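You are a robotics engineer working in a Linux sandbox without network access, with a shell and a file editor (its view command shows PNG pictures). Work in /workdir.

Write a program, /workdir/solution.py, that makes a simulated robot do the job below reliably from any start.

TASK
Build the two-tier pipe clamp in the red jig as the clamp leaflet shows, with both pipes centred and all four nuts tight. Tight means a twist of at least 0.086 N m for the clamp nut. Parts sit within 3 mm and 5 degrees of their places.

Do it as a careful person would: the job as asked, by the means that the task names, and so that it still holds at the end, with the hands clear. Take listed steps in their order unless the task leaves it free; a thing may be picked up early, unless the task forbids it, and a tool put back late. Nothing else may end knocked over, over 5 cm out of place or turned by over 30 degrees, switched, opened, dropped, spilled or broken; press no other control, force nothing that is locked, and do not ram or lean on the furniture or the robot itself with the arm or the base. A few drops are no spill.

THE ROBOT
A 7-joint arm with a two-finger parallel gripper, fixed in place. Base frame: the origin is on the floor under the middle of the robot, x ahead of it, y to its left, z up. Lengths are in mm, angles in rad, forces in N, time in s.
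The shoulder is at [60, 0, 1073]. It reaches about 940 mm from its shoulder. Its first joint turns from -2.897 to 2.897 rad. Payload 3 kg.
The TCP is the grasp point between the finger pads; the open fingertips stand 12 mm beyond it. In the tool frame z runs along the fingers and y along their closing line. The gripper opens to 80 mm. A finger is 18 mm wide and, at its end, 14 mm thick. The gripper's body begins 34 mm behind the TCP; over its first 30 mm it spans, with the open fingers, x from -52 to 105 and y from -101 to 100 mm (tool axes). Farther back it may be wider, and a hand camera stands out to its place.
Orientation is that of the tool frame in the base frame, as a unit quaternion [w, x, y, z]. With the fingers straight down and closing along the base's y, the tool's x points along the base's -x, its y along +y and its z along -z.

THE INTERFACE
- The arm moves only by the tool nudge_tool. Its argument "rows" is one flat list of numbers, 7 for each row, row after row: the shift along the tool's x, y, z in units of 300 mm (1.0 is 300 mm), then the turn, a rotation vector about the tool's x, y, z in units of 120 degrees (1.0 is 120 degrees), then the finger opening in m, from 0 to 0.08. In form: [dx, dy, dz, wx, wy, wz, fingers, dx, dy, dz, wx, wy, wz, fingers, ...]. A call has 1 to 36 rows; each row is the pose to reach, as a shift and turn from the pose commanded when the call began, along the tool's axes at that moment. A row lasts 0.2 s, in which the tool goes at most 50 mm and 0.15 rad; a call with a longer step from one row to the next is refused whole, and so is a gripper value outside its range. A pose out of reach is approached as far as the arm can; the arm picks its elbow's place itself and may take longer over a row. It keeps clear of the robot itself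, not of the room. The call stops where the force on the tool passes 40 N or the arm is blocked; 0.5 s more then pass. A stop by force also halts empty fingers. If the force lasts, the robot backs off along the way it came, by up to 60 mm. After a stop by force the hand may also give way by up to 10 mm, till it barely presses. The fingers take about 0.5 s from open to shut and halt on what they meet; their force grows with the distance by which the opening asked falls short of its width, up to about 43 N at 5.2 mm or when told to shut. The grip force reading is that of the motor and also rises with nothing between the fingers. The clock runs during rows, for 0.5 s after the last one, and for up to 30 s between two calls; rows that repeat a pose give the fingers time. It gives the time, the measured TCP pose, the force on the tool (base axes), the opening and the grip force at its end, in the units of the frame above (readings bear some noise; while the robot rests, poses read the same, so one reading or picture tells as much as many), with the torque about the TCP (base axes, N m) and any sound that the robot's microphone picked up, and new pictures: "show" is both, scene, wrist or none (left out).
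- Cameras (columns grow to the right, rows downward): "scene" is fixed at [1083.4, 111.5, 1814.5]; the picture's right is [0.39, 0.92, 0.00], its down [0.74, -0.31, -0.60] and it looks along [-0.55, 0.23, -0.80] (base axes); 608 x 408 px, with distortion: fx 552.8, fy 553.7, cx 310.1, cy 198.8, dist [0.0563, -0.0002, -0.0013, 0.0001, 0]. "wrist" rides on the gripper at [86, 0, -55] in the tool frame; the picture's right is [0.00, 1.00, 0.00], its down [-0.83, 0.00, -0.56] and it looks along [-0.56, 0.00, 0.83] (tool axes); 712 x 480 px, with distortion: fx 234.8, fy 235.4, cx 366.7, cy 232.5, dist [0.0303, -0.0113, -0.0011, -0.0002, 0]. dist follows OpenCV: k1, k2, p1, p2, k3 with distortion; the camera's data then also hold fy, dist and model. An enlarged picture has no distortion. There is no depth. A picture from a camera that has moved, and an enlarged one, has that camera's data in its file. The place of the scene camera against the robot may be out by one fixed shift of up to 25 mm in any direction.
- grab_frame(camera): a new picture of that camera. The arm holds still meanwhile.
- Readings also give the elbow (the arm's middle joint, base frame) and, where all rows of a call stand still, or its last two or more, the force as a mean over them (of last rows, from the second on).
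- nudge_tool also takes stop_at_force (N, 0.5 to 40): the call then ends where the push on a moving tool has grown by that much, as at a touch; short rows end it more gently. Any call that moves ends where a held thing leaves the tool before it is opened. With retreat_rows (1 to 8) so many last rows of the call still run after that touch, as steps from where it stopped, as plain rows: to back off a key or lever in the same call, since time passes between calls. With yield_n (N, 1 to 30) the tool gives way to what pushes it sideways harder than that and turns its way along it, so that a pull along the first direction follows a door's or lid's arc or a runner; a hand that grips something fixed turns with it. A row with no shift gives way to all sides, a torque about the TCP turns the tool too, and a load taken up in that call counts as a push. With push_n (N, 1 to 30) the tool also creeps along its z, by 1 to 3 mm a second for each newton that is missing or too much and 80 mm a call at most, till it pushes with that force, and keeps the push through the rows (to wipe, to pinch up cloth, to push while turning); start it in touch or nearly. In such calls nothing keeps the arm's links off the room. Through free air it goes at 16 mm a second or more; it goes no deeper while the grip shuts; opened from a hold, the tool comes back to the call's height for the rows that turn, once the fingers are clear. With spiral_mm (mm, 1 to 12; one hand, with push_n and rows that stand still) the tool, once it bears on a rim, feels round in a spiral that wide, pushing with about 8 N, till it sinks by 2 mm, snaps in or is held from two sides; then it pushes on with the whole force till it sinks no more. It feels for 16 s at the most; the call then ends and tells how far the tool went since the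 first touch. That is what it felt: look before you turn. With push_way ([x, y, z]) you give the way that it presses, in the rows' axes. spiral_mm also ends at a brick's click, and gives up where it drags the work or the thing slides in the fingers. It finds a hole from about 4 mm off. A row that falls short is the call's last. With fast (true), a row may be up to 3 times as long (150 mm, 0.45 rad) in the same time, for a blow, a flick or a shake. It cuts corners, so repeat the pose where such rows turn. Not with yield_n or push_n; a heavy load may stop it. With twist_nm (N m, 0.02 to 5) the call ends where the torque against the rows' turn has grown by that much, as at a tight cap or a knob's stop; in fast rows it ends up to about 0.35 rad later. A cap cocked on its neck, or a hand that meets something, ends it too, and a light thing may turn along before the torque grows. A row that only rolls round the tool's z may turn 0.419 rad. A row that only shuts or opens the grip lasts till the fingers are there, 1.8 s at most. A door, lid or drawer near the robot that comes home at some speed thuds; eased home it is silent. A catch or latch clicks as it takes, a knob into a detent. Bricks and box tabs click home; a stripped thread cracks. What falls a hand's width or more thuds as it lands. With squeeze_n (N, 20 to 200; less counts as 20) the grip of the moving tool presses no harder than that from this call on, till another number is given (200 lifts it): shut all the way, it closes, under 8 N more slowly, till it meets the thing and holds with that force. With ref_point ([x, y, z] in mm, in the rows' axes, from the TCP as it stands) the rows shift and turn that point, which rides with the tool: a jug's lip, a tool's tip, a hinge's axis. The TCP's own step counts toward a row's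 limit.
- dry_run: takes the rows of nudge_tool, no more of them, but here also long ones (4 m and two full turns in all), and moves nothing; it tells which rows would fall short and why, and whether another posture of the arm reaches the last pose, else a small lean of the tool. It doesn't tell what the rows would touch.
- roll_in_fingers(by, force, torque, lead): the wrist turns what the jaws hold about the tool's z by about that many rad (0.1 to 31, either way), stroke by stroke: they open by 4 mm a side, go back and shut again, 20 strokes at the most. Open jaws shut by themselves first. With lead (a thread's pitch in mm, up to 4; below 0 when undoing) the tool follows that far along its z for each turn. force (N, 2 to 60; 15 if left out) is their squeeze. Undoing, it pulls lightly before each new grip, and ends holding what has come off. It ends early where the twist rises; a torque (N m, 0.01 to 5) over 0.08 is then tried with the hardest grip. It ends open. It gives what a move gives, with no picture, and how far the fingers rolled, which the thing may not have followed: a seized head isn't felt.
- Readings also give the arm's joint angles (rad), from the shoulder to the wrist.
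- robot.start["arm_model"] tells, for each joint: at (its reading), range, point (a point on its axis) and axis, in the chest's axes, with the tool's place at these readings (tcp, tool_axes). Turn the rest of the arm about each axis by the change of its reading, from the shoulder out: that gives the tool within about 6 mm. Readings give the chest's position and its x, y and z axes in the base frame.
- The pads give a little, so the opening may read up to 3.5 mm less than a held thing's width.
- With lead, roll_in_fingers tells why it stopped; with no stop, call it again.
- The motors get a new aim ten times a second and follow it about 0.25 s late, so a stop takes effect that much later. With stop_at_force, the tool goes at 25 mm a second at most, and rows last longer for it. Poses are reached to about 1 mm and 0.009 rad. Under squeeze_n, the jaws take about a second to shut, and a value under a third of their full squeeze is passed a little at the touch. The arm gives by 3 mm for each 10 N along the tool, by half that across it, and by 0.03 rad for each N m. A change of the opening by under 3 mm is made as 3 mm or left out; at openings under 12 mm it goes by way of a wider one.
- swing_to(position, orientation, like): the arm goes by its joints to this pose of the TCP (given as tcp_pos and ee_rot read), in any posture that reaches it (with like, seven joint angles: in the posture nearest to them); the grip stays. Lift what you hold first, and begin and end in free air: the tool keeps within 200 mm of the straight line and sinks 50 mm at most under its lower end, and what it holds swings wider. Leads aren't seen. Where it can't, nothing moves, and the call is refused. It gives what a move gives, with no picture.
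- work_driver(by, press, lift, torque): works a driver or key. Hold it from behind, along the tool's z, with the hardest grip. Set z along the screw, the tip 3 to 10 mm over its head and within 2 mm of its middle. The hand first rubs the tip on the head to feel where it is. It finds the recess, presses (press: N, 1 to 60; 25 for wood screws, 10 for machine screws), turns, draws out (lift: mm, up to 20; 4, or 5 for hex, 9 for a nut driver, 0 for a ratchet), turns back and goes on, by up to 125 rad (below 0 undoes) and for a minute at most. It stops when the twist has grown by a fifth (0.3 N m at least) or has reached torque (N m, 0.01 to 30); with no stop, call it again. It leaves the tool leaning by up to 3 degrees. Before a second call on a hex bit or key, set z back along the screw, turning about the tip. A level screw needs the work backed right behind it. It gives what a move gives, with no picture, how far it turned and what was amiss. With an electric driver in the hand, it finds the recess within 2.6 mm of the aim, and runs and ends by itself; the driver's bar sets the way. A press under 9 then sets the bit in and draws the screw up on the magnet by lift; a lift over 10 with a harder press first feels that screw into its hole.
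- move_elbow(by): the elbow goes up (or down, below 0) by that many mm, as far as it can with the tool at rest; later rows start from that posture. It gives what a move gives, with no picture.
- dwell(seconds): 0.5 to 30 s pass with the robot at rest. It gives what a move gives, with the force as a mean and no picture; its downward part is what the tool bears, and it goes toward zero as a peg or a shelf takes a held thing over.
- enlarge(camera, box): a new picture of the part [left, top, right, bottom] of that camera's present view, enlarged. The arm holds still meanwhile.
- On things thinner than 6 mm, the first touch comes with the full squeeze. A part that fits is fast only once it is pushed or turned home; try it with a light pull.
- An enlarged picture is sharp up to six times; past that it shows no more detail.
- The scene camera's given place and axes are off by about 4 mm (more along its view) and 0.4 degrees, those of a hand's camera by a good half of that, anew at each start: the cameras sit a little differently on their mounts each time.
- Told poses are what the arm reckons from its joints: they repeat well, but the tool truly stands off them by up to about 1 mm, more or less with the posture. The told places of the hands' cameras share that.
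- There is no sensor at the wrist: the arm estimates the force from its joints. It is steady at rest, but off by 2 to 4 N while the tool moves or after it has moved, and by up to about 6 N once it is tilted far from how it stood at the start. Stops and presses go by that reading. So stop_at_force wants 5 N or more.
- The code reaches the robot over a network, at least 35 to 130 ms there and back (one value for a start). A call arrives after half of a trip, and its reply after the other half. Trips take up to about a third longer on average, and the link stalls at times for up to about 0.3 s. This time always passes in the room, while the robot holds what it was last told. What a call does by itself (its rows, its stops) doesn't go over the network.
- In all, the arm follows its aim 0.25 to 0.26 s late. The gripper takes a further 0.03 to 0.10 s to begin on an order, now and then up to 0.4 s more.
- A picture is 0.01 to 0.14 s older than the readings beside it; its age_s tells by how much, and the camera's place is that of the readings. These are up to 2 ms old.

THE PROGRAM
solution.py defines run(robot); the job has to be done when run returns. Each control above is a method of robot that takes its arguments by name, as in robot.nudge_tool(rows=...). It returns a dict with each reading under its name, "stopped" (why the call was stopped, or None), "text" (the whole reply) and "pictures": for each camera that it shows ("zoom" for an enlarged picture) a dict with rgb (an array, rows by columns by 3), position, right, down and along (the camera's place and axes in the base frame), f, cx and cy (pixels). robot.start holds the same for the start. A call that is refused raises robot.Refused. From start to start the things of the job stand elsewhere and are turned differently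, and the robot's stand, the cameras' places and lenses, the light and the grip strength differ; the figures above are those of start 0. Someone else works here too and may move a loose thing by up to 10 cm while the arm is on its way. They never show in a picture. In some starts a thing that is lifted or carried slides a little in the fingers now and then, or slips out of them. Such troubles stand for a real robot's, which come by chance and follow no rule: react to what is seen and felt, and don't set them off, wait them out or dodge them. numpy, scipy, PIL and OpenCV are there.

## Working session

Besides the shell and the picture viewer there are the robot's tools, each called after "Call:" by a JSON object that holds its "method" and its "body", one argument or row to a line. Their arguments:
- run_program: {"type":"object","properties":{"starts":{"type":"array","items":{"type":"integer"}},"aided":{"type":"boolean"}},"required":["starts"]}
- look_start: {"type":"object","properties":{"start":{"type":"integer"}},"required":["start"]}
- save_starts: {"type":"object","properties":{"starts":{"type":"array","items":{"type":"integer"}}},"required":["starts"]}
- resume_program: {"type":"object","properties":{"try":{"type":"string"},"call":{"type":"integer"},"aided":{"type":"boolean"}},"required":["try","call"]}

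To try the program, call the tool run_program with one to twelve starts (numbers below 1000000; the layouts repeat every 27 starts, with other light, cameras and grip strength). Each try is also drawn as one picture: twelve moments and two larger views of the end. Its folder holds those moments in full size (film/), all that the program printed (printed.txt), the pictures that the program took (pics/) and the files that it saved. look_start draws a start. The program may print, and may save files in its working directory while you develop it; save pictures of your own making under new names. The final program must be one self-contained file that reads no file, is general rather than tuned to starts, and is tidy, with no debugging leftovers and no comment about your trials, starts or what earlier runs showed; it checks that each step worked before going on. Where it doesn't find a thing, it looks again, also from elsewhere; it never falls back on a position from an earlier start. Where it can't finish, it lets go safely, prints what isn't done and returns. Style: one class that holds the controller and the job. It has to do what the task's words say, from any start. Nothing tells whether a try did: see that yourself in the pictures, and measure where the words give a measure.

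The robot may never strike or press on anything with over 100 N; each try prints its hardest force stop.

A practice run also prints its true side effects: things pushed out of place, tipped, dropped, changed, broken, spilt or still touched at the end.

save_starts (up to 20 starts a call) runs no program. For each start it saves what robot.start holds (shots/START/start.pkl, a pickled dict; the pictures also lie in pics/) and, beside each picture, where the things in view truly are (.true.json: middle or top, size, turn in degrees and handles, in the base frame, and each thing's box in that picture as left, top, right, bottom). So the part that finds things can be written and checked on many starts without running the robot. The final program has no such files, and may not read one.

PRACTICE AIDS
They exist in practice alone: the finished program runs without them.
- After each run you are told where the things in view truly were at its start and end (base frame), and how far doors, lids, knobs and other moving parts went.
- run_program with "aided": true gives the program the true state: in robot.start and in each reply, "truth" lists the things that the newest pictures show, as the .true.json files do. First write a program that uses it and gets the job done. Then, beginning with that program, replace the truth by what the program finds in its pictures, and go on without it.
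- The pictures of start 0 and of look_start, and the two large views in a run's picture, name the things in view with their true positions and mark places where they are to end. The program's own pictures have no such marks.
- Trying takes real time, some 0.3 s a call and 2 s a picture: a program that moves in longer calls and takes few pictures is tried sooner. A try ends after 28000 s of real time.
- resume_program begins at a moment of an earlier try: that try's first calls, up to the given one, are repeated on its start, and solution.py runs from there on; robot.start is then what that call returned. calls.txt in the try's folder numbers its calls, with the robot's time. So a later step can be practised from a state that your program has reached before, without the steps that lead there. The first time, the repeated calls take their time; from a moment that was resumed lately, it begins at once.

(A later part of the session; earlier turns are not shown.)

```bash
cd /workdir && cat src/f_job.py
```

```text
class ClampBuilder:
    """Drives the arm and does the job. A step that goes wrong raises RuntimeError and is tried anew."""

    def __init__(self, robot):
        self.robot = robot
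        self.read(robot.start)
        self.aim, self.opening = self.tool, WIDE_OPEN
        self.shoulder = np.add(robot.start["chest position"], robot.start["arm_model"]["point"][0])
        self.wide = make_view(robot.start["pictures"]["wrist"])
        self.mount, self.correction = inverse(self.tool) @ self.wide.told, np.eye(4)
        self.jig = self.board = self.clamp = self.clutter = self.held = self.pipe_hold = None
        self.loose, self.supports, self.built = [], [], []
        self.spoilt_grasps, self.unreachable, self.doubts = [], [], []

    # ------------------------------------------------------------ moving

    def read(self, reply):
        w, *xyz = reply["ee_rot"]
        self.reply, self.tool = reply, pose(reply["tcp_pos"], Rotation.from_quat([*xyz, w]).as_matrix())
        return reply["stopped"]

    def bearing(self, point):
        return np.arctan2(*(point - self.shoulder)[1::-1])

    def wrist_turn(self, tool):
        """How far the last joint stands from its middle, roughly."""
        return wrap(yaw_of(tool[:3, :3] @ DOWN) - self.bearing(tool[:3, 3]) - np.pi / 4)

    def wrist_pose(self, position, wrist_turn, lean=(0, 0, 0)):
        return hand_pose(position, wrist_turn + self.bearing(position) + np.pi / 4, lean)

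    def strain(self, tool):
        """A cost that grows toward the limits of the arm, where it is OUT_OF_REACH."""
        x, y, z = local(tool, self.shoulder)
        stretch = np.hypot(z + WRIST_BACK, np.hypot(x, y) - WRIST_SIDE)
        wrist_out = norm((apply(tool, -WRIST_BACK * Z) - self.shoulder)[:2])
        spare = np.array([(718 - stretch) / 25, (2.7 - abs(self.wrist_turn(tool))) / 0.4, (wrist_out - 235) / 55])
        refusals = sum(np.exp(-norm(np.divide(apart(tool, other), (20, 0.12))) ** 2) for other in self.unreachable)
        return np.sum(2 * np.maximum(1 - spare, 0) + 100 * np.maximum(0.2 - spare, 0)) + OUT_OF_REACH * refusals

    def effort(self, tool):
        return self.strain(tool) + 0.3 * abs(self.wrist_turn(tool) - self.wrist_turn(self.aim))

    def between(self, a, b, step=45.0):
        """Poses along the straight way from a to b, with the wrist turning the way its range allows."""
        ends = [(tool[:3, 3], self.wrist_turn(tool), turn_vector(swing(Z, -tool[:3, 2]))) for tool in (a, b)]
        for rows in count(int(apart(a, b)[0] / step) + 1):
            path = [self.wrist_pose(*(p + (q - p) * row / rows for p, q in zip(*ends))) for row in range(rows + 1)]
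            if all(apart(*pair)[1] < 0.147 for pair in zip(path, path[1:])):
                return path[1:]

    def path_through(self, stops, step=45.0):
        legs = [(a, b) for a, b in zip((self.aim, *stops), stops) if not np.allclose(a, b)]
        return [tool for leg in legs for tool in self.between(*leg, step)] or [self.aim]

    def rows(self, path):
        """The poses as rows for the robot; a turn is counted on past a half turn."""
        rows, turned = [], np.zeros(3)
        for step in inverse(self.aim) @ np.array(path):
            short = turn_vector(step[:3, :3])
            ways = np.array([short, short - 2 * np.pi * unit(short)])
            turned = ways[norm(ways - turned).argmin()]
            rows += np.r_[step[:3, 3] / 300, turned / np.radians(120), self.opening / 1000].tolist()
        return rows

    def can_follow(self, *stops):
        path = self.path_through(stops)
        return "fall short" not in self.robot.dry_run(rows=self.rows(path[::-1 - len(path) // 36][::-1]))["text"]

    def send(self, path, **options):
        """Runs along the poses; tells why it stopped early, if it did."""
        for first in range(0, len(path), 20):
            stretch = path[first:first + 20]
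            stopped = self.read(self.robot.nudge_tool(rows=self.rows(stretch), **options))
            if not stopped and "push_n" not in options and apart(self.tool, stretch[-1])[0] > 2:
                self.read(self.robot.dwell(seconds=0.8))
            if stopped or "push_n" in options or np.any(apart(self.tool, stretch[-1]) > np.array((5, 0.05))):
                self.aim = self.tool
                return stopped or "the arm fell short"
            self.aim = stretch[-1]
        return None

    def move(self, *stops):
        stopped = self.send(self.path_through(stops))
        if stopped:
            raise RuntimeError(stopped)

    def move_exactly(self, target):
        self.move(target)
        for _ in range(3):
            if np.all(apart(self.tool, target) < np.array((0.4, 0.006))):
                break
            self.move(target @ inverse(self.tool) @ self.aim)

    def feel_way(self, target, force=8.0):
        """Moves gently till the target or a touch; tells by how much the hand stayed short."""
        self.send(self.between(self.aim, target, 5.0), stop_at_force=force)
        return max(local(self.tool, target[:3, 3])[2], 0.0)

    def set_fingers(self, opening, **options):
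        self.opening = opening
        self.send([self.aim], **options)

    def arm_points(self, tool, *openings):
        """Points on the hand, with the fingers at these openings, and under the end of the forearm."""
        back = apply(tool, -WRIST_BACK * Z)
        axis = unit(np.cross(tool[:3, 2], self.shoulder - back))
        wrist = back + WRIST_SIDE * np.cross(axis, tool[:3, 2])
        bulges = [0, 70 * axis, -70 * axis, 70 * unit(self.shoulder - wrist)]
        return np.vstack([apply(tool, hand_shape(round(opening)).points) for opening in openings]
                         + [wrist + bulge + WRIST_UNDERSIDE for bulge in bulges])

    def outline(self, tool):
        """Points on the arm and on what it holds."""
        if self.held is None:
            return self.arm_points(tool, self.opening)
        load = apply(tool @ self.held.frame, self.held.shape.edges[:, :3])
        return np.vstack([self.arm_points(tool, self.held.width), load])

    def raised(self, tool):
        """The pose, lifted till the hand and its load pass over everything on the board, and kept within reach."""
        top = max(corners(thing.shape, thing.frame)[:, 2].max() for thing in self.things())
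        tool = shifted(tool, Z * max(top + 18 - self.outline(tool)[:, 2].min(), 0))
        inward = turn(Z * self.bearing(tool[:3, 3])) @ -X
        return min((shifted(tool, inward * back) for back in range(0, 60, 5)), key=lambda at: self.strain(at) > EASY)

    def routes(self, target):
        """Ways up and across to above the target; those on which the hand turns with the most room come first."""
        if self.board is None:
            return [[]]
        up, over = self.raised(self.aim), self.raised(target)
        middle = np.r_[self.board.frame[:2, 3], max(up[2, 3], over[2, 3])]
        routes = [[up, over]] + [[up, *(self.raised(self.carried(end, place)) for end in (up, over)), over]
                                 for place in (up[:3, 3], over[:3, 3], middle)]

        def risk(route):
            path = [tool for leg in zip(route, route[1:]) for tool in self.between(*leg)[::2]]
            return max(self.intrusion(self.outline(tool)) + self.strain(tool) for tool in path) // 5

        return sorted(routes, key=risk)

    def travel(self, target, *onward):
        """Goes to the target if the arm can get there, and from there to the onward poses; tells whether it did."""
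        route = next((route for route in self.routes(target) if self.can_follow(*route, target, *onward)), None)
        if route is None:
            self.unreachable.append(onward[0] if onward else target)
        elif self.intrusion(self.outline(target)) == 0:
            self.move(*route, target)
        else:
            self.move(*route)
            if self.feel_way(target, 10.0) > 4:
                raise RuntimeError("the hand met something beside the board")
        return route is not None

    def retreat(self):
        """Lifts the hand, toward one side if the arm cannot go straight up."""
        ways = [self.raised(shifted(self.aim, (x, y, 0))) for x, y in product((0, 50, -50), repeat=2)]
        self.send(self.path_through([next(filter(self.can_follow, ways), ways[0])], 20))

    def carried(self, tool, position):
        """The same pose of the wrist at another place."""
        return pose(position, turn(Z * (self.bearing(position) - self.bearing(tool[:3, 3]))) @ tool[:3, :3])

    # ------------------------------------------------------------ keeping clear

    def assembly(self, without=None):
        steps = [step for step in self.built if step is not without]
        return [self.jig] + [thing_at(step.shape, self.clamp @ step.frame) for step in steps]

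    def things(self):
        return [self.board] + self.assembly() + self.loose + self.supports

    def ground(self, point):
        """The height of the board or the bench under a point."""
        on_board = np.all(np.abs(local(self.board.frame, point)[:2]) < BOARD.half[:2])
        return self.board.frame[2, 3] + BOARD.half[2] * (1 if on_board else -1)

    def intrusion(self, points):
        """How deep the points reach into the space that unknown things may fill."""
        if self.clutter is None:
            return 0.0
        within = local(self.board.frame, points)
        cells = np.clip((within[:, :2] + MAP_HALF) / CELL, 0, np.array(self.clutter.shape[::-1]) - 1).astype(int)
        heights = self.clutter[cells[:, 1], cells[:, 0]]
        return np.max((heights + 5 - within[:, 2] - BOARD.half[2]) * (heights > 0), initial=0.0)

    def crowding(self, points, things):
        """A cost that grows as the points near things, and steeply where they reach into one."""
        near = np.append(gaps(points, things), min(points[:, 2].min() - self.board.frame[2, 3] + BOARD.half[2], 8))
        intrusion = self.intrusion(points)
        return (np.sum(3 / np.maximum(near, 0.5) - 3 / 8 + 10 * np.maximum(0.5 - near, 0))
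                + intrusion * (0.2 + intrusion / 150))

    # ------------------------------------------------------------ looking

    def whole_view(self, camera):
        picture = self.robot.grab_frame(camera=camera)["pictures"][camera]
        return make_view(picture, self.correction, self.wide.cast) if camera == "wrist" else make_view(picture)

    def look(self, points, screens=()):
        """An enlarged picture of the hand camera that takes in the points."""
        self.wide.camera, size = self.tool @ self.mount @ self.correction, self.wide.size
        pixels = np.clip(project(self.wide, points), 0, size)
        low, high = pixels.min(axis=0), pixels.max(axis=0)
        span = size * np.clip(max((high - low) / size), 1 / 6, 1)
        corner = np.clip((low + high - span) / 2, 0, size - span)
        reply = self.robot.enlarge(camera="wrist", box=np.r_[corner, corner + span].astype(int).tolist())
        view = make_view(reply["pictures"]["zoom"], self.correction, self.wide.cast)
        view.screens = [*hand_screens(self.tool, self.reply["finger_gap"]), *screens]
        return view

    def look_at(self, shape, frame, margin=8.0, screens=()):
        return self.look(corners(shape, frame, margin), screens)

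    def view_from_above(self, point, distance=300.0, headings=np.arange(12) * np.pi / 6):
        """Brings the camera as squarely over a point as the arm and the surroundings allow."""
        outward, options = turn(Z * self.bearing(point)) @ X, []
        for heading, lean, slant in product(headings, np.arange(-1, 5) * 0.2, (0, 0.15, 0.3, -0.15, -0.3)):
            rotation = hand_pose(point, heading, np.cross(outward, Z) * lean)[:3, :3]
            sight, rotation = unit(rotation[:, 2] + slant * outward), rotation @ turn(Y * 0.22)
            tool = pose(point - distance * sight - rotation @ self.mount[:3, 3], rotation)
            if -0.32 < sight @ rotation[:, 0] < -0.12 and self.strain(tool) < EASY:
                cost = 10 * np.arccos(-sight[2]) + self.effort(tool) + 0.1 * self.intrusion(self.outline(tool))
                options.append((cost, tool))
        if not any(self.travel(tool) for _, tool in sorted(options, key=itemgetter(0))[:12]):
            raise RuntimeError("no view of that place is within reach")

    def calibrate_camera(self):
        """Learns how the camera sits on the hand from where it sees the fingers."""
        self.set_fingers(WIDE_OPEN)
        for _ in range(4):
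            view = self.look(apply(self.tool, CORNERS * (14, 62, 16)))
            view.screens = []
            guesses = [self.tool @ pose(shift) for shift in product((0, -4, 4), (0, -3, 3), (0, -4, 4, -8, 8))]
            seen, match = best_fit(view, finger_marks(), guesses, slack=(5, 5, 5, 0.002, 0.002, 0.002))
            if match > 0.6:
                self.correction = inverse(view.told) @ self.tool @ inverse(seen) @ view.camera
                return
            self.move(self.wrist_pose(self.aim[:3, 3] + 10 * Z, wrap(self.wrist_turn(self.aim) + 0.8, 4.0)))
        raise RuntimeError("the hand camera does not show the fingers")

    def find_jig(self):
        """Follows up red patches in both cameras, from one place of the hand after another."""
        home = self.aim
        for swung in (0, 0.6, -0.6, 1.2, -1.2):
            self.move(self.carried(home, self.shoulder + turn(Z * swung) @ (home[:3, 3] - self.shoulder)))
            for camera in ("scene", "wrist"):
                for patch in red_patches(self.whole_view(camera))[:2]:
                    with suppress(RuntimeError):
                        if norm((patch[:3, 3] - self.shoulder)[:2]) < 850 and self.confirm_jig(patch, home[2, 3]):
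                            return
        raise RuntimeError("the red jig is not to be seen")

    def confirm_jig(self, patch, least_height):
        across = yaw_of(patch) + np.array((1, -1)) * np.pi / 2
        self.view_from_above(patch[:3, 3], max(least_height + 90 - patch[2, 3], 380), across)
        whole = self.whole_view("wrist")
        for rough in red_patches(whole)[:2]:
            view = self.look_at(JIG, rough, 25)
            guesses = [shifted(rough, (rough[:3, 3] - view.camera[:3, 3]) * share) for share in np.arange(-3, 4) * 0.04]
            frame, match = best_fit(view, JIG, guesses, slack=LEVEL, reaches=(6, 4, 3, 2, 1.2, 0.7, 0.5))
            board, board_match = board_around(whole, frame)
            if min(match, board_match) > FAIR_FIT:
                self.jig, self.board = thing_at(JIG, frame), thing_at(BOARD, board)
                if local(board, self.shoulder)[1] > 0:
                    self.board.frame = board @ pose(rotation=turn(Z * np.pi))
                return True
        return False

    def missing(self, shape, match=0.0):
        """How many more parts of a kind are needed than have been seen with this likeness."""
        needed = sum(step.shape is shape for step in STEPS[len(self.built):])
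        return needed - sum(thing.shape is shape and thing.match > match for thing in self.loose)
< truncated lines 274-578 >
... step)
            ready, onward = grasp.tool @ pose(Z * -STAND_OFF), (grasp.tool, self.raised(grasp.tool))
            if looks and np.all(apart(self.aim, ready) < np.array((16, 0.25))) and self.can_follow(*onward):
                return grasp
            self.move(self.raised(self.aim))
            self.opening = grasp.opening
            self.spoilt_grasps.append(grasp.tool)
            if self.travel(ready, *onward):
                looks += 1
                if looks > 3:
                    return grasp
                self.check_place(part)
            self.spoilt_grasps.pop()
        raise RuntimeError(f"the arm cannot reach the {part.shape.name}")

    def take(self, part, step):
        """Grips a part, checks its width between the fingers and lifts it."""
        grasp = self.approach(part, step)
        self.opening = grasp.opening
        self.spoilt_grasps.append(grasp.tool)
        self.move_exactly(grasp.tool @ pose(Z * -min(part.shape.half[2] + 10, 22)))
        if self.feel_way(grasp.tool @ inverse(self.tool) @ self.aim) > 2.5:
            self.move(grasp.tool @ pose(Z * -STAND_OFF))
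            raise RuntimeError(f"the hand met something on its way to the {part.shape.name}")
        self.set_fingers(0.0)
        if not -4 < self.reply["finger_gap"] - grasp.width < 2 + 20 * norm(np.cross(grasp.tool[:3, 1], grasp.across)):
            self.set_fingers(grasp.opening)
            raise RuntimeError(f"the fingers missed the {part.shape.name}")
        self.spoilt_grasps.pop()
        self.forget(part)
        grasp.tool = self.tool
        self.held = Record(shape=part.shape, frame=held_pose(grasp, part.frame), width=grasp.width, taken_at=self.tool)
        self.move(shifted(self.aim, 12 * Z), self.raised(shifted(self.aim, 12 * Z)))

    def let_go(self):
        """Opens the fingers just clear of the held part; tells where it was."""
        frame = self.tool @ self.held.frame
        self.set_fingers(min(self.held.width + RELEASE, WIDE_OPEN))
        self.held = None
        return frame

    def set_down(self, step):
        """Lays the held part on a free spot, from where it can be taken in a better way."""
        for _ in range(10):
            target = self.plan_setting_down(step)
            if self.travel(shifted(target, 12 * Z), target, self.raised(target)):
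                break
        else:
            raise RuntimeError(f"the arm reaches no place to lay the {step.shape.name} down")
        self.feel_way(target, 6.0)
        frame = levelled(upright(step.shape, self.let_go()))
        over_ground = underside(step.shape, frame) - self.ground(frame[:3, 3])
        drop = gaps(hull(step.shape, frame), self.things(), over_ground).min()
        self.loose.append(thing_at(step.shape, shifted(frame, -drop * Z)))

    def hover(self, step):
        """Holds the part right over its place, measuring both; gives the plan, or None if the grip will not do."""
        top, measured = STUD_PLATE.half[2] if self.built else JIG.half[2] - IN_JIG[2, 3], False
        for _ in range(6):
            plan = self.plan_fitting(step, self.held.frame, self.held.width)
            if plan is None:
                return None
            seated = self.clamp @ plan.place @ inverse(self.held.frame)
            target = shifted(seated, Z * (top + 20 - underside(step.shape, step.frame)))
            if measured and np.all(apart(self.tool, target) < np.array((5, 0.06))):
                return plan
            measured = self.travel(target, seated, target)
            if measured and not self.measure_load():
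                return None
            if measured and not self.measure_clamp() and not self.find_clamp():
                self.set_down(step)
                self.find_clamp()
                raise RuntimeError("the jig was no longer where it had been seen")
        return None

    def lower(self, step, plan):
        """Lowers the held part to where it is let go, feeling for the way in if it lands on a rim."""
        shape, entry = step.shape, entry_height(step)
        seated = self.clamp @ plan.place @ inverse(self.held.frame)
        self.move_exactly(shifted(seated, Z * (entry + 4)))
        target = shifted(seated, Z * (entry - 2 if shape is NUT else plan.fall))
        short = self.feel_way(target @ inverse(self.tool) @ self.aim, 6.0 if shape is NUT else 8.0)
        caught = short > (1.5 if shape is STUD_PLATE else 2.5) and not self.is_empty()
        if caught and not shape.round and shape is not NUT:
            if self.tool[2, 3] - seated[2, 3] > entry - 3 or shape is STUD_PLATE:
                self.send([self.aim] * 2, push_n=8, spiral_mm=3, push_way=(-self.aim[2, :3]).tolist())
            if shape is not STUD_PLATE:
                self.feel_way(shifted(self.aim, Z * min(target[2, 3] - self.tool[2, 3], 0)), 12.0)
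        highest = entry + 1.5 if shape is NUT else entry - 5 if goes_on_studs(shape) else 3.5
        if self.is_empty() or self.tool[2, 3] - seated[2, 3] > highest:
            raise RuntimeError(f"the {shape.name} did not go in")

    def seating(self, step):
        """Looks how a part sits: its offset along the clamp, or None if it is not in its place.
        If it is seen close to its place, it then counts as a loose part again."""
        shape = step.shape
        self.move(self.raised(shifted(self.aim, 30 * Z)))
        for again in (False, True):
            if shape.round:
                across = yaw_of(self.clamp) + np.array((1, -1)) * np.pi / 2
                self.view_from_above(apply(self.clamp, step.frame[:3, 3]), 220 if again else 180, across + 0.4 * again)
            elif again:
                self.view_from_above(self.clamp[:3, 3], 200, yaw_of(self.aim[:3, :3] @ DOWN) + np.arange(1.5, 5, 0.5))
            if not self.measure_clamp(thing_at(shape, self.clamp @ step.frame)):
                continue
            seat = self.clamp @ step.frame
            view = self.look_at(shape, seat, 12 + 16 * X * shape.round, self.assembly(step))
            guesses = [shifted(seat, Z * rise) for rise in range(5, 30, 5)]
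            slides = [seat @ pose(X * x) for x in range(-24, 25, 3) if shape.round or abs(x) < 15]
            frame, match = best_fit(view, shape, slides, slack=STANDING) if shape.round else fit(view, shape, seat)
            if match < FAIR_FIT:
                free = refit(view, shape, frame, guesses + slides)
                frame, match = (frame, match) if shape.round and free[1] < CLEARLY_BETTER * match else free
            frame = upright(shape, frame)
            offset, slack = local(seat, frame[:3, 3]), (26 if shape.round else 2.5, 2.5, 2.5)
            if match > POOR_FIT and np.all(np.abs(offset) < slack) and apart(frame, seat)[1] < 0.06:
                return offset[0]
            if again and match > FAIR_FIT and not self.explained(shape, frame):
                self.loose.append(thing_at(shape, frame))
        return None

    def plan_slide(self, step, offset):
        """Where the hand takes a pipe and how it slides it, to undo as much of an offset as there is room for."""
        hold, along = self.clamp @ self.pipe_hold, self.clamp[:3, 0]
        hand, things = self.arm_points(hold, self.opening, self.opening - RELEASE), self.assembly(step)
        low, high = (side * next((x for x in range(30) if gaps(hand + side * (x + 1) * along, things).min() < 0.5), 30)
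                     for side in (-1, 1))
        stroke = np.clip(offset, low - high - 1, high - low + 1)
        start = np.clip(np.clip(0, low + stroke, high + stroke), low, high)
        return shifted(hold, start * along), -stroke * along

    def centre_pipe(self, step, tolerances):
        """Slides the last laid pipe along its grooves till it is seen centred; tells whether it is."""
        opening = 2 * step.shape.half[1] + RELEASE
        for tolerance in tolerances:
            offset = self.seating(step)
            if offset is None or abs(offset) < tolerance:
                return offset is not None
            self.opening = opening
            grip, stroke = self.plan_slide(step, offset)
            if not self.travel(shifted(grip, 25 * Z), grip) or self.feel_way(grip) > 2.5:
                break
            self.set_fingers(0.0)
            with suppress(RuntimeError):
                self.move_exactly(shifted(self.tool, stroke))
            self.set_fingers(opening)
        return False

    def release(self, step):
        """Lets the part go and tells whether it sits in its place."""
        self.let_go()
        if not step.shape.round:
            return self.seating(step) is not None
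        self.pipe_hold = inverse(self.clamp) @ self.tool
        return self.centre_pipe(step, (0.8, 1.0, 1.2, 1.5, 2.0))

    def roll(self, angle, torque):
        """Turns the nut in strokes and lets it go; tells why it stopped early, if it did."""
        stopped = self.read(self.robot.roll_in_fingers(by=angle, lead=np.sign(angle) * THREAD_PITCH, torque=torque))
        self.aim, self.opening, self.held = self.tool, self.reply["finger_gap"], None
        return stopped

    def feel_for_nut(self):
        self.set_fingers(0.0)
        gap = self.reply["finger_gap"]
        self.set_fingers(NUT_WIDTH + RELEASE)
        if gap < NUT_WIDTH - 3:
            raise RuntimeError("the nut has fallen off its stud")

    def follow_nut(self, step, expected):
        """Sets the open fingers plumb round the nut on its stud; tells how far the nut is above its seat."""
        if self.opening < NUT_WIDTH + 3:
            self.set_fingers(NUT_WIDTH + RELEASE)
        seat, pads = apply(self.clamp, step.frame[:3, 3]), self.tool @ NUT_GRIP
        flats = turn(Z * yaw_of(pads))
        view = self.look_at(NUT, pose(seat + 2 * Z, flats), 10)
        guesses = [pose((x, y, seat[2] + rise), flats) for x, y, _ in (seat, pads[:3, 3]) for rise in range(0, 9, 2)]
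        seen, match = best_fit(view, NUT, guesses, slack=(2, 2, 10, 0.01, 0.01, 0.3), reaches=fit_reaches(NUT))
        x, y, z = seen[:3, 3] if match > FAIR_FIT else seat + expected * Z
        self.move(*(pose((x, y, height), flats) @ inverse(NUT_GRIP) for height in (pads[2, 3], max(z, seat[2]))))
        if match <= FAIR_FIT:
            self.feel_for_nut()
        return z - seat[2]

    def return_to_nut(self, nut, step):
        """Goes back to a nut that is on its stud already; lifting it might lift the whole clamp."""
        self.forget(nut)
        headings = yaw_of(nut.frame) + np.pi / 2 + np.arange(6) * NUT.period
        if not self.travel(min((hand_pose(nut.frame[:3, 3] + 30 * Z, way) for way in headings), key=self.effort)):
            raise RuntimeError("the arm cannot reach the nut on its stud")
        self.set_fingers(NUT_WIDTH + RELEASE)
        self.measure_clamp(nut)
        self.follow_nut(step, 0)

    def screw_down(self, step):
        """Runs the nut down till it is seen on its plate and twice withstands the full torque, or all that the
        fingers can give. A nut that does not get there is taken off again."""
        rise, down, tightenings, jams = entry_height(step), False, 0, 0
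        for _ in range(9):
            stopped = self.roll(5 * np.pi, NUT_TORQUE)
            tight = "torque" in stopped if stopped else down
            rise = self.follow_nut(step, rise - THREAD_PITCH * self.reply.get("fingers rolled", 0) / (2 * np.pi))
            down = rise < 3
            tightenings, jams = (tightenings + down, jams + (not down)) if tight else (0, 0)
            if tightenings == 2:
                self.feel_for_nut()
                return
            if jams == 3:
                break
        for _ in range(3):
            self.roll(-5 * np.pi, 2 * NUT_TORQUE)
            if self.opening < NUT_WIDTH + 3:
                self.opening, self.held = 0.0, Record(shape=NUT, frame=NUT_GRIP, width=NUT_WIDTH, taken_at=self.tool)
                break
        raise RuntimeError("the nut did not run down its stud")

    # ------------------------------------------------------------ the job

    def try_step(self, step):
        """Takes a part, fits it and checks it, going on from whatever the hand holds."""
        def over_its_place(frame):
            return norm((frame - self.clamp @ step.frame)[:2, 3]) < 9

        if self.held is not None and self.is_empty():
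            may_sit = over_its_place(self.let_go()) and not step.shape.round and step.shape is not NUT
            if may_sit and self.seating(step) is not None:
                return
        if self.held is None:
            part = self.choose(step)
            if part.shape is NUT and over_its_place(part.frame):
                self.return_to_nut(part, step)
                self.screw_down(step)
                return
            self.take(part, step)
            self.measure_load()
        plan = self.hover(step)
        if plan is None:
            self.set_down(step)
            raise RuntimeError(f"the {step.shape.name} could not be fitted as it was held")
        self.lower(step, plan)
        if step.shape is NUT:
            self.screw_down(step)
        elif not self.release(step):
            raise RuntimeError(f"the {step.shape.name} does not sit in its place")

    def do_step(self, step):
        self.spoilt_grasps = []
        for tries_left in reversed(range(12)):
            try:
                self.try_step(step)
                self.built.append(step)
                return
            except (RuntimeError, self.robot.Refused) as trouble:
                if not tries_left:
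                    raise
                print(f"Going for the {step.shape.name} again: {str(trouble).split(';')[0]}.")
            self.retreat()

    def withdraw(self):
        """Lays down what is still held and takes the hand clear."""
        if self.held is not None:
            self.set_down(STEPS[len(self.built)])
        if self.board is not None:
            self.move(self.raised(self.aim), self.raised(shifted(self.raised(self.aim), 80 * Z)))

    def build(self):
        try:
            self.calibrate_camera()
            self.find_jig()
            self.place_clamp(self.jig.frame @ IN_JIG)
            self.survey()
            for step in STEPS:
                self.do_step(step)
            if not self.centre_pipe(next(step for step in STEPS if step.shape is THIN_PIPE), [2.5] * 4):
                raise RuntimeError("the last look does not show the thin pipe centred")
            print("The clamp is built and its four nuts are tight.")
        except (RuntimeError, self.robot.Refused) as trouble:
            left = ", ".join(step.shape.name for step in STEPS[len(self.built):])
            print(f"Stopped: {trouble}. Parts not fitted: {left or 'none'}.")
        try:
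            self.withdraw()
        except (RuntimeError, self.robot.Refused) as trouble:
            print(f"The hand is not clear: {trouble}.")


def run(robot):
    ClampBuilder(robot).build()
```

```bash
cd /workdir && cat src/e_hand.py
```

```text
# ---------------------------------------------------------------- the hand

DOWN = np.diag([-1.0, 1, -1])
WIDE_OPEN, RELEASE, STAND_OFF = 80.0, 10, 45.0
EASY, OUT_OF_REACH, IMPOSSIBLE = 5, 22, 90
HAND_BODY = [((-21, -102, -48), (21, 102, -33)), ((-26, -102, -76), (26, 102, -48)),
             ((-32, -102, -112), (32, 102, -72)), ((-53, -17, -88), (-26, 17, -44)),
             ((67, -23, -92), (119, 23, -41)), ((25, -8, -100), (80, 8, -61)), ((-56, -56, -190), (56, 56, -110))]
PALM = block_shape("palm", (22, 102, 22))
WRIST_BACK, WRIST_SIDE = 207, 88
WRIST_UNDERSIDE = np.vstack([arc(Z * -64 * np.cos(angle), 64 * np.sin(angle), samples=int(32 * np.sin(angle)) + 1)
                             for angle in np.linspace(0, np.pi / 2, 9)])[:, :3]


def hand_pose(position, heading, lean=(0, 0, 0)):
    return pose(position, turn(lean) @ turn(Z * heading) @ DOWN)


def box_surface(low, high, step):
    """Points on the sides and the front of a box."""
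    axes = [np.linspace(a, b, int((b - a) / step) + 2) for a, b in zip(low, high)]
    points = np.stack(np.meshgrid(*axes), axis=-1).reshape(-1, 3)
    return points[np.any((points == low) & (Z == 0) | (points == high), axis=1)]


@lru_cache(maxsize=None)
def hand_shape(opening):
    """The hand as points on its surface, to keep it clear, and its fingers as a solid that hides things."""
    inner = opening / 2
    finger = [((-8.5, inner, 9), (8.5, inner + 13.5, 12)), ((-9, inner, -6), (9, inner + 14, 9.5)),
              ((-10, inner + 8, -16), (10, inner + 21, -6)), ((-11, inner + 13, -34), (11, inner + 28, -16))]
    side = np.vstack([box_surface(*box, 3.5) for box in finger])
    body = [box_surface(low, high, 7 if high[2] > -65 else 14) for low, high in HAND_BODY]

    def distance(points):
        return np.min([box_distance(quarter(points), np.add(a, b) / 2, np.subtract(b, a) / 2 + 1) for a, b in finger],
                      axis=0)

    return Record(half=np.array([12, inner + 29, 35]), distance=distance,
                  points=np.vstack([side, side * (1, -1, 1)] + body))


def hand_screens(tool, opening):
    """The fingers and the palm, as far as they hide things from the hand camera."""
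    return [thing_at(hand_shape(round(opening)), tool), thing_at(PALM, tool @ pose(Z * -54))]


def finger_marks():
    """The edges of the wide open fingers that face the hand camera."""
    ends = [((8.5, 49.5, -4.5), (8.5, 49.5, 9.5)), ((8.5, 54.35, -4.5), (8.5, 54.35, 9.5)),
            ((8.5, 42, 10), (8.5, 54, 10)), ((-8.5, 41.6, -5.4), (-8.5, 47.6, -5.4)),
            ((8, 48.05, -5.4), (-8, 48.05, -5.4))]
    edges = np.vstack([line(a, b, 0.6) for a, b in ends])
    return Record(edges=np.vstack([edges, edges * (1, -1, 1, 1, -1, 1)]), rods=[],
                  distance=lambda points: np.ones(points.shape[:-1]))


def thing_at(shape, frame, match=1.0):
    return Record(shape=shape, frame=frame, match=match)


def corners(shape, frame, margin=0.0):
    return apply(frame, CORNERS * (shape.half + margin))


def underside(shape, frame):
    return apply(frame, shape.edges[:, :3])[:, 2].min()


def hull(shape, frame):
    """Points all over the box round a part."""
    points = box_surface(-shape.half, shape.half, 9)
    return apply(frame, np.vstack([points, -points[points[:, 2] == shape.half[2]]]))


def gaps(points, things, enough=8.0):
    """How near the points come to each of the things, as far as that is less than enough."""
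    extents = [np.abs(thing.frame[:3, :3]) @ thing.shape.half + enough for thing in things]
    result = np.full(len(things), enough)
    for k in sorted(range(len(things)), key=lambda k: -things[k].frame[2, 3] - extents[k][2]):
        points = points[points[:, 2] < things[k].frame[2, 3] + extents[k][2]]
        near = points[np.all(np.abs(points - things[k].frame[:3, 3]) < extents[k], axis=1)]
        if len(near):
            result[k] = min(things[k].shape.distance(local(things[k].frame, near)).min(), enough)
    return result


def grasps(shape, frame, up):
    """Ways to take a part. across: its closing line; square: the way that meets its top squarely."""
    for point, closing, width, cost in shape.grips:
        point, across = apply(frame, point), frame[:3, :3] @ closing
        plumb = unit(across * across[2] - Z)
        square = unit(np.cross(across, frame[:3, 0])) if shape.round else -frame[:3, :3] @ up
        square = -square if shape.round and square[2] > 0 else square
        inward = square if square[2] < -0.6 and abs(square @ across) < 0.1 else plumb
        ways = [turn(across * pitch) @ plumb for pitch in np.linspace(-0.8, 0.8, 9)]
        for way, side, depth in product([inward] + [way for way in ways if way @ inward < 0.998], (1, -1),
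                                        (4, 6, 8.5, 10.5)):
            if way[2] < -0.6 and abs(across[2]) < 0.75:
                tool = pose(point - inward * depth, np.column_stack([np.cross(side * across, way), side * across, way]))
                yield Record(tool=tool, point=point, across=across, square=square, width=width, drawback=cost,
                             opening=min(width + RELEASE, WIDE_OPEN))


def varied(grasp, change):
    """The grasp, shifted along the pads and turned about the point that it holds."""
    rotation = grasp.tool[:3, :3] @ turn(change[2:] / 20)
    offset = local(grasp.tool, grasp.point) + (change[0], 0, change[1])
    return altered(grasp, tool=pose(grasp.point - rotation @ offset, rotation))


def held_pose(grasp, frame):
    """How a part sits in the fingers once they have squared and centred it."""
    grip, point = inverse(grasp.tool) @ frame, local(grasp.tool, grasp.point)
    across = grasp.across @ grasp.tool[:3, :3]
    return pose(point * (1, 0, 1), swing(across * np.sign(across[1]), Y)) @ shifted(grip, -point)


def awkwardness(shape, grasp):
    """A cost that grows as the pads stand askew to the part, or hold it only by their rims."""
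    x, _, z = local(grasp.tool, grasp.point)
    _, closing, way = grasp.tool[:3, :3].T
    askew, lean, skew = np.arccos(np.clip([way @ grasp.square, -way[2], abs(closing @ grasp.across)], -1, 1))
    rim = max(abs(x) - 6, 0) + max(z - 7.5 - min(shape.half[2], 3.5) * (not shape.round), 0)
    return (grasp.drawback + askew * (3 + 2 * askew) + 2 * lean + skew * (1 + 2 * skew) * grasp.width
            + abs(np.hypot(x, z) - 6) / 4 + rim * (2 + rim))


# ---------------------------------------------------------------- the leaflet

def leaflet_steps():
    """The parts that go on the stud plate, in order, each with its place in the stud plate's frame."""
    steps, level = [], -43.0
    for shell, pipe, plate in ((GREEN, THICK_PIPE, SPACER), (BLACK, THIN_PIPE, COVER)):
        for shape, rotation in ((shell, np.eye(3)), (pipe, np.eye(3)), (shell, OVERTURNED), (plate, np.eye(3))):
            half = 0 if shape.round else shape.half[2]
            places = (0,) if shape.round else (STUD_X, -STUD_X)
            steps += [thing_at(shape, pose((x, 0, level + half), rotation)) for x in places]
            level += 2 * half
    return steps + [thing_at(NUT, pose((x, y, level + NUT.half[2]))) for x, y in STUDS]


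def goes_on_studs(shape):
    return not shape.long


def entry_height(step):
    """How far above its place a part first meets the studs, the jig's rim or its grooves."""
    return STUD_PLATE.half[2] - underside(step.shape, step.frame) if goes_on_studs(step.shape) else 12


STEPS = [thing_at(STUD_PLATE, np.eye(4))] + leaflet_steps()
KINDS = [STUD_PLATE, GREEN, BLACK, SPACER, COVER, THICK_PIPE, THIN_PIPE, NUT]
IN_JIG = pose(Z * 55)
# The blocks that some parts are laid out on or between: the offset along the part's x and the half sizes.
SUPPORTS = {SPACER.name: [(0, (6, 30, 8))], COVER.name: [(0, (6, 30, 8))],
            STUD_PLATE.name: [(x, (12, 28, 10)) for x in (45, -45)],
            **{pipe.name: [(x, (10, pipe.half[1] + 9, 8)) for x in (63, -63)] for pipe in (THICK_PIPE, THIN_PIPE)}}
THREAD_PITCH, NUT_TORQUE, NUT_WIDTH = 1.5, 0.18, 17
NUT_GRIP = pose(Z * 10.3, DOWN @ turn(Z * np.pi / 2))
```

```bash
cd /workdir && sed -n 272,582p src/f_job.py
```

```text
        needed = sum(step.shape is shape for step in STEPS[len(self.built):])
        return needed - sum(thing.shape is shape and thing.match > match for thing in self.loose)

    def rivals(self, shape, frame):
        """The known things that take up the room which a part in this pose would need."""
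        core = apply(frame, shape.edges[:, :3] * ((0.8, 0.8, 1) if shape is STUD_PLATE else (0.8, 0.6, 0.5)))
        return [thing for thing in self.loose + self.assembly()[2:]
                if np.mean(box_distance(local(thing.frame, core), 0, thing.shape.half) < 0) > 0.25]

    def explained(self, shape, frame, match=GOOD_FIT):
        return any(thing.match >= match for thing in self.rivals(shape, frame))

    def locate(self, view, shape, guess):
        """Fits a loose part. Nuts and pipes tell their distance poorly, so a pose on the ground is preferred."""
        frame, match = settle(view, shape, guess)
        if shape.round:
            lying = [at_height(view, levelled(lie), self.ground(lie[:3, 3]) + shape.half[2]) for lie in (guess, frame)]
            rest = best_fit(view, shape, [snap(view, shape, lie) for lie in lying], slack=STANDING)
            return rest if rest[1] > 0.75 * match else (frame, match)
        drop = min((underside(shape, frame) - self.ground(corner) for corner in corners(shape, frame)), key=abs)
        if shape is NUT and abs(drop) < 6.5:
            frame = at_height(view, frame, frame[2, 3] - drop)
        return frame, match

    def discover(self, view, shape, lie=np.eye(3), rise=0.0):
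        """Adds the parts of one kind that a picture shows, each confirmed in a closer picture."""
        bench = self.board.frame[2, 3] - BOARD.half[2]
        for guess in outline_matches(view, shape, bench + 7 + rise, lie):
            if self.explained(shape, guess) or not looks_like(view, shape, guess):
                continue
            frame, match = settle(view, shape, guess)
            frame = at_height(view, frame, guess[2, 3])
            if match < (POOR_FIT if shape is NUT else 0.2) or self.explained(shape, frame):
                continue
            close = self.look_at(shape, frame, 14, self.assembly())
            frame, match = self.locate(close, shape, frame)
            whole = in_picture(close, project(close, apply(frame, shape.edges[:, :3]))).mean() > 0.9
            rests = bench - 8 < underside(shape, frame) < self.ground(frame[:3, 3]) + 14 + 1.2 * rise
            needed = (FAIR_FIT + 0.08 * sum(norm(doubt - frame[:3, 3]) < 15 for doubt in self.doubts)
                      + self.intrusion(np.array([[*frame[:2, 3], bench]])) / 150)
            if match > needed and whole and rests and looks_like(close, shape, frame):
                if exposure(close, shape, frame) > 0.55 and not self.explained(shape, frame, match):
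                    self.forget(*self.rivals(shape, frame))
                    self.loose.append(thing_at(shape, frame, match))

    def forget(self, *parts):
        self.loose = [thing for thing in self.loose if all(thing is not part for part in parts)]

    def doubt(self, part):
        """Forgets a part, and asks for better evidence before believing in one there again."""
        self.forget(part)
        self.doubts.append(part.frame[:3, 3])

    def picture_of_area(self, point):
        along = yaw_of(self.board.frame) + np.array((1, -1)) * np.pi / 2
        self.view_from_above(point, headings=along)
        return self.look(point + CORNERS * (165, 122, 0) @ self.board.frame[:3, :3].T, self.assembly())

    def tour(self, points):
        """A picture of the area round each of the points that the camera can be brought over."""
        for point in points:
            with suppress(RuntimeError):
                yield point, self.picture_of_area(point)

    def areas(self, columns=(-290, 0, 290), rows=(115, -105)):
        return [apply(self.board.frame, (x, y, 0)) for turn_back, y in enumerate(rows)
                for x in columns[::-1 if turn_back % 2 else 1]]

    def survey(self):
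        """Finds the parts, what they rest on, and what else stands around the board."""
        views = []
        for _, view in self.tour(self.areas()):
            views.append(view)
            for shape in KINDS:
                if self.missing(shape, 0.6) > 0 or shape is NUT:
                    self.discover(view, shape)
            for lie in (LEANING, ON_SIDE) * (self.missing(NUT, 0.5) > 0):
                self.discover(view, NUT, lie)
        for thing in sorted(self.loose, key=lambda thing: thing.match):
            if self.missing(thing.shape) < 0 and thing.match < GOOD_FIT:
                self.forget(thing)
        for thing in self.loose:
            around = thing.frame[:3, 3] + CORNERS * (70, 70, 0) @ self.board.frame[:3, :3].T
            if not np.any([in_picture(view, project(view, around)) for view in views], axis=0).all():
                views += [view for _, view in self.tour([thing.frame[:3, 3]])]
        self.clutter = clutter_heights(views, self.board.frame, self.loose)
        self.note_supports()

    def note_supports(self):
        for thing in self.loose:
            base = pose((*thing.frame[:2, 3], self.ground(thing.frame[:3, 3])), turn(Z * yaw_of(thing.frame)))
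            self.supports += [thing_at(block_shape("support", half), base @ pose(X * x))
                              for x, half in SUPPORTS.get(thing.shape.name, ())]

    def search(self, shape):
        """Looks for the missing parts of a kind: first under the hand, then everywhere, however they may lie."""
        self.move(self.raised(self.aim))
        self.set_fingers(WIDE_OPEN)
        lies = (np.eye(3), LEANING, ON_SIDE) if shape is NUT else (np.eye(3),) if shape.long else (np.eye(3), ON_SIDE)
        near = np.r_[self.aim[:2, 3], self.board.frame[2, 3]]
        places = [near] + sorted(self.areas(), key=lambda point: norm(point - near))
        places += [self.jig.frame[:3, 3]] + self.areas((-400, -140, 140, 400), (-150, 0, 170))
        for point, view in self.tour(places):
            on_clamp = norm((point - self.jig.frame[:3, 3])[:2]) < 100
            for rise, lie in product((0, 20, 40, 60, 80, 105) if on_clamp else (0,), lies):
                self.discover(view, shape, lie, rise)
                if self.missing(shape) <= 0:
                    return

    def measure_clamp(self, *screens):
        """Measures the jig anew, or the stud plate once it is in; tells whether it is still where it was."""
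        shape, frame = (STUD_PLATE, self.clamp) if self.built else (JIG, self.jig.frame)
        screens = [*screens, *self.load(), *(thing for thing in self.assembly() if thing.shape is not shape)]
        top = apply(frame, CORNERS * (60, 32, 14) + Z * 38) if self.built else corners(JIG, frame, 4)
        view = self.look(top, screens)
        guesses = [shifted(frame, (x, y, 0)) for x, y in product((-4, 0, 4), repeat=2)]
        found, match = refit(view, shape, frame, guesses, slack=STANDING)
        if match > POOR_FIT:
            self.place_clamp(found if self.built else found @ IN_JIG)
            step = self.jig.frame[2, 3] - JIG.half[2] - BOARD.half[2] - self.board.frame[2, 3]
            self.board.frame = shifted(self.board.frame, Z * np.clip(step, -1, 1) / 5)
        return match > POOR_FIT

    def place_clamp(self, frame):
        self.clamp = levelled(frame)
        self.jig.frame = self.clamp @ inverse(IN_JIG)

    def load(self):
        return [] if self.held is None else [thing_at(self.held.shape, self.tool @ self.held.frame)]

    def find_clamp(self):
        """Finds the jig again, with what is built in it, after it has been moved."""
        before, ground = self.clamp, underside(JIG, self.jig.frame)
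        for _, view in self.tour(apply(self.jig.frame, 80 * np.array([0 * X, Y, -Y, X, -X]))):
            view.screens = view.screens[:2] + self.load()
            guesses = [guess @ IN_JIG for guess in outline_matches(view, JIG, ground, most=3)]
            if self.built:
                guesses += outline_matches(view, STUD_TIPS, underside(STUD_PLATE, before), most=3)
            for guess in [before] + guesses:
                turned = wrap(yaw_of(guess) - yaw_of(before), np.pi)
                self.place_clamp(pose(guess[:3, 3], turn(Z * turned) @ before[:3, :3]))
                if self.measure_clamp():
                    return True
            self.place_clamp(before)
        return False

    def measure_load(self):
        """Measures how the held part sits in the fingers. A pipe is seen too much from its end to tell a slide."""
        held = self.held
        view = self.look_at(held.shape, self.tool @ held.frame, 10)
        view.camera, view.screens = inverse(self.tool) @ view.camera, hand_screens(np.eye(4), held.width)
        step = 2 if held.shape is NUT else 4
        slips = product((0, -step, step, -2 * step, 2 * step), (0, step, 2 * step), (0, -0.2, 0.2))
        guesses = [pose((x, 0, z), turn(Y * pitch)) @ held.frame for x, z, pitch in slips]
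        frame, match = refit(view, held.shape, held.frame, guesses, slack=GRIPPED, reaches=fit_reaches(held.shape))
        if held.shape.round:
            frame = frame @ pose(X * local(frame, held.frame[:3, 3])[0])
        if match > POOR_FIT:
            held.frame = upright(held.shape, frame, -Z)
        else:
            self.read(self.robot.dwell(seconds=2))
        if self.is_empty():
            raise RuntimeError(f"the {held.shape.name} has left the fingers")
        return match > POOR_FIT

    def is_empty(self):
        return self.reply["finger_gap"] < 3

    # ------------------------------------------------------------ planning

    def plan_fitting(self, step, grip, width, margin=0.7):
        """The best way to put a part that is held like this in its place: its pose there, and how far above that
        it is let go. None if there is no way."""
        shape, options = step.shape, []
        grip = upright(shape, grip, -Z)
        if shape is NUT and (abs(grip[0, 3]) > 1.6 or -grip[2, 2] < np.cos(0.08) or not 8.5 < grip[2, 3] < 12
                             or width != NUT_WIDTH):
            return None
        longest_fall = np.clip(entry_height(step) - 7, 0, 60) if goes_on_studs(shape) else 0
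        for yaw in np.arange(0, 6.28, shape.period):
            place = step.frame @ pose(rotation=turn(Z * yaw))
            tool = self.clamp @ place @ inverse(grip)
            if self.strain(tool) > OUT_OF_REACH or tool[2, 2] > -0.8:
                continue
            if shape is NUT:
                options.append(Record(place=place, fall=0, cost=abs(self.wrist_turn(tool) - 1.2)))
                continue
            hand = self.arm_points(tool, width, width + RELEASE)
            things, fall = [self.board] + self.assembly(), None
            for lift in np.linspace(longest_fall, 0, int(longest_fall / 2) + 1):
                if gaps(hand + Z * lift, things, margin + 1).min() < margin:
                    break
                fall = lift
            if fall is not None:
                faces_out = tool[:3, 0] @ (tool[:3, 3] - self.clamp[:3, 3]) > 25
                options.append(Record(place=place, fall=fall, cost=fall / 15 + self.effort(tool) + 0.5 * faces_out))
        return min(options, key=attrgetter("cost"), default=None)

    def handling(self, shape, grasp):
        """The cost of a grasp, leaving the surroundings aside."""
        spoilt = sum(np.all(apart(grasp.tool, tool) < np.array((8, 0.15))) for tool in self.spoilt_grasps)
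        turned = apart(grasp.tool, self.aim)[1] > 0.18
        return awkwardness(shape, grasp) + self.effort(grasp.tool) + 0.7 * turned + 8 * spoilt

    def plan_grasp(self, part, step):
        """The best grasp; one that lets the part go straight to its place is much preferred."""
        things = [thing for thing in self.things()
                  if thing.shape.long or apart(thing.frame, part.frame)[0] < 200]
        fittings, best, tried = {}, Record(cost=np.inf), []

        def cost(grasp):
            hand, way = self.arm_points(grasp.tool, grasp.opening), grasp.tool[:3, 2]
            swept = np.vstack([hand, hand - 12 * way, hand - STAND_OFF * way, hand + 30 * Z])
            return self.handling(part.shape, grasp) + self.crowding(swept, things)

        def better(grasp):
            grasp.cost = grasp.own_cost = cost(grasp)
            if grasp.cost < best.cost:
                grip = held_pose(grasp, part.frame)
                key = grasp.width, *np.round(grip[:3, 2:], 2).ravel()
                if key not in fittings:
                    fittings[key] = self.plan_fitting(step, grip, grasp.width, margin=3)
                grasp.cost += (16 if part.shape.long else 8) * (fittings[key] is None)
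            return min(best, grasp, key=attrgetter("cost"))

        options = grasps(part.shape, part.frame, step.frame[2, :3] if part.shape.sided else Z)
        options = [(self.handling(part.shape, option), option) for option in options]
        for least, grasp in sorted(options, key=itemgetter(0)):
            if least < best.cost:
                best, tried = better(grasp), tried + [grasp]
        if best.own_cost > 2 * EASY:
            kinds = {grasp.tool[:3, 1].tobytes(): grasp for grasp in sorted(tried, key=lambda option: -option.own_cost)}
            for grasp in sorted(kinds.values(), key=attrgetter("own_cost"))[:8]:
                change = optimize.fmin(lambda change, start=grasp: cost(varied(start, change)), np.zeros(5), maxfun=250,
                                       initial_simplex=2 * np.eye(6, 5), disp=False)
                best = better(varied(grasp, change))
        if best.cost > IMPOSSIBLE:
            self.doubt(part)
            raise RuntimeError(f"the hand cannot get at the {part.shape.name}")
        return best

    def free_spots(self, shape):
        """The roomiest spots on the board, each with a cost."""
        spots = apply(self.board.frame, level_grid((-266, -126), (267, 127), 14, BOARD.half[2]).reshape(-1, 3))
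        room = np.min([thing.shape.distance(local(thing.frame, spots + 4 * Z)) for thing in self.things()[1:]], axis=0)
        costs = (0.2 * np.maximum(shape.half.max() + 25 - room, 0) + norm(spots - self.aim[:3, 3]) / 300
                 + 0.1 * np.maximum(190 - norm(spots - self.jig.frame[:3, 3]), 0)
                 + 0.05 * np.maximum(np.abs(norm((spots - self.shoulder)[:, :2]) - 550) - 170, 0))
        return sorted(zip(costs, spots), key=itemgetter(0))[:120]

    def plan_setting_down(self, step):
        """The pose of the hand that lays the held part on a free spot, as nearly the right way up as it can.
        For want of room the part goes back to where it was taken."""
        shape, grip, things = self.held.shape, self.held.frame, self.things()
        best = Record(cost=IMPOSSIBLE, tool=self.held.taken_at)
        for spot_cost, spot in self.free_spots(shape):
            for yaw in np.arange(12) * np.pi / 6 + yaw_of(self.board.frame):
                flat = turn(Z * yaw) @ step.frame[:3, :3]
                righting = turn_vector(swing(flat @ grip[2, :3], -Z))
                for tilt in np.unique(np.maximum(norm(righting) - np.arange(8) * 0.13, 0)):
                    tool = pose(spot, turn(unit(righting) * tilt) @ flat) @ inverse(grip)
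                    tool = shifted(tool, Z * (spot[2] + 1 - self.outline(tool)[:, 2].min()))
                    quarter_turns_left = int(tilt > 0.8) + int(tilt > 1.9)
                    drop = underside(shape, tool @ grip) - spot[2]
                    cost = spot_cost + 10 * tilt + 20 * quarter_turns_left + drop + self.effort(tool)
                    if cost > best.cost:
                        continue
                    footprint = hull(shape, tool @ grip) * (1, 1, 0) + Z * (spot[2] + 4)
                    on_board = np.all(np.abs(local(self.board.frame, footprint)[:, :2]) < BOARD.half[:2] - 8)
                    if on_board and gaps(footprint, things[1:]).min() > 5.5:
                        cost += self.crowding(self.arm_points(tool, self.held.width + RELEASE), things)
                        best = min(best, Record(cost=cost, tool=tool), key=attrgetter("cost"))
            if best.cost < spot_cost + 5:
                break
        return best.tool

    # ------------------------------------------------------------ handling

    def choose(self, step):
        """The part that suits the step best."""
        def cost(part):
            wrong_way = part.shape.sided and part.frame[2, 2] * step.frame[2, 2] < 0.5
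            return wrong_way * (10 - 3 * part.frame[2, 2] * step.frame[2, 2]) + apart(part.frame, self.clamp)[0] / 300

        if self.missing(step.shape) > 0:
            self.search(step.shape)
        parts = [part for part in self.loose if part.shape is step.shape]
        if not parts:
            raise RuntimeError(f"no {step.shape.name} is to be found")
        return min(parts, key=cost)

    def check_place(self, part):
        """Measures a loose part anew, since it may have been moved."""
        self.forget(part)
        view = self.look_at(part.shape, part.frame, 16, self.assembly() + self.loose)
        frame, match = self.locate(view, part.shape, part.frame)
        if match < (POOR_FIT if part.shape.long and apart(frame, part.frame)[0] < 4 else FAIR_FIT):
            self.doubt(part)
            raise RuntimeError(f"the {part.shape.name} was no longer where it had been seen")
        part.frame, part.match = frame, match
        self.loose.append(part)

    def approach(self, part, step):
        """Looks at a part from close by till the hand is ready over it; gives the grasp."""
        looks = 0
        for _ in range(12):
            grasp = self.plan_grasp(part, step)
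            ready, onward = grasp.tool @ pose(Z * -STAND_OFF), (grasp.tool, self.raised(grasp.tool))
            if looks and np.all(apart(self.aim, ready) < np.array((16, 0.25))) and self.can_follow(*onward):
                return grasp
            self.move(self.raised(self.aim))
```

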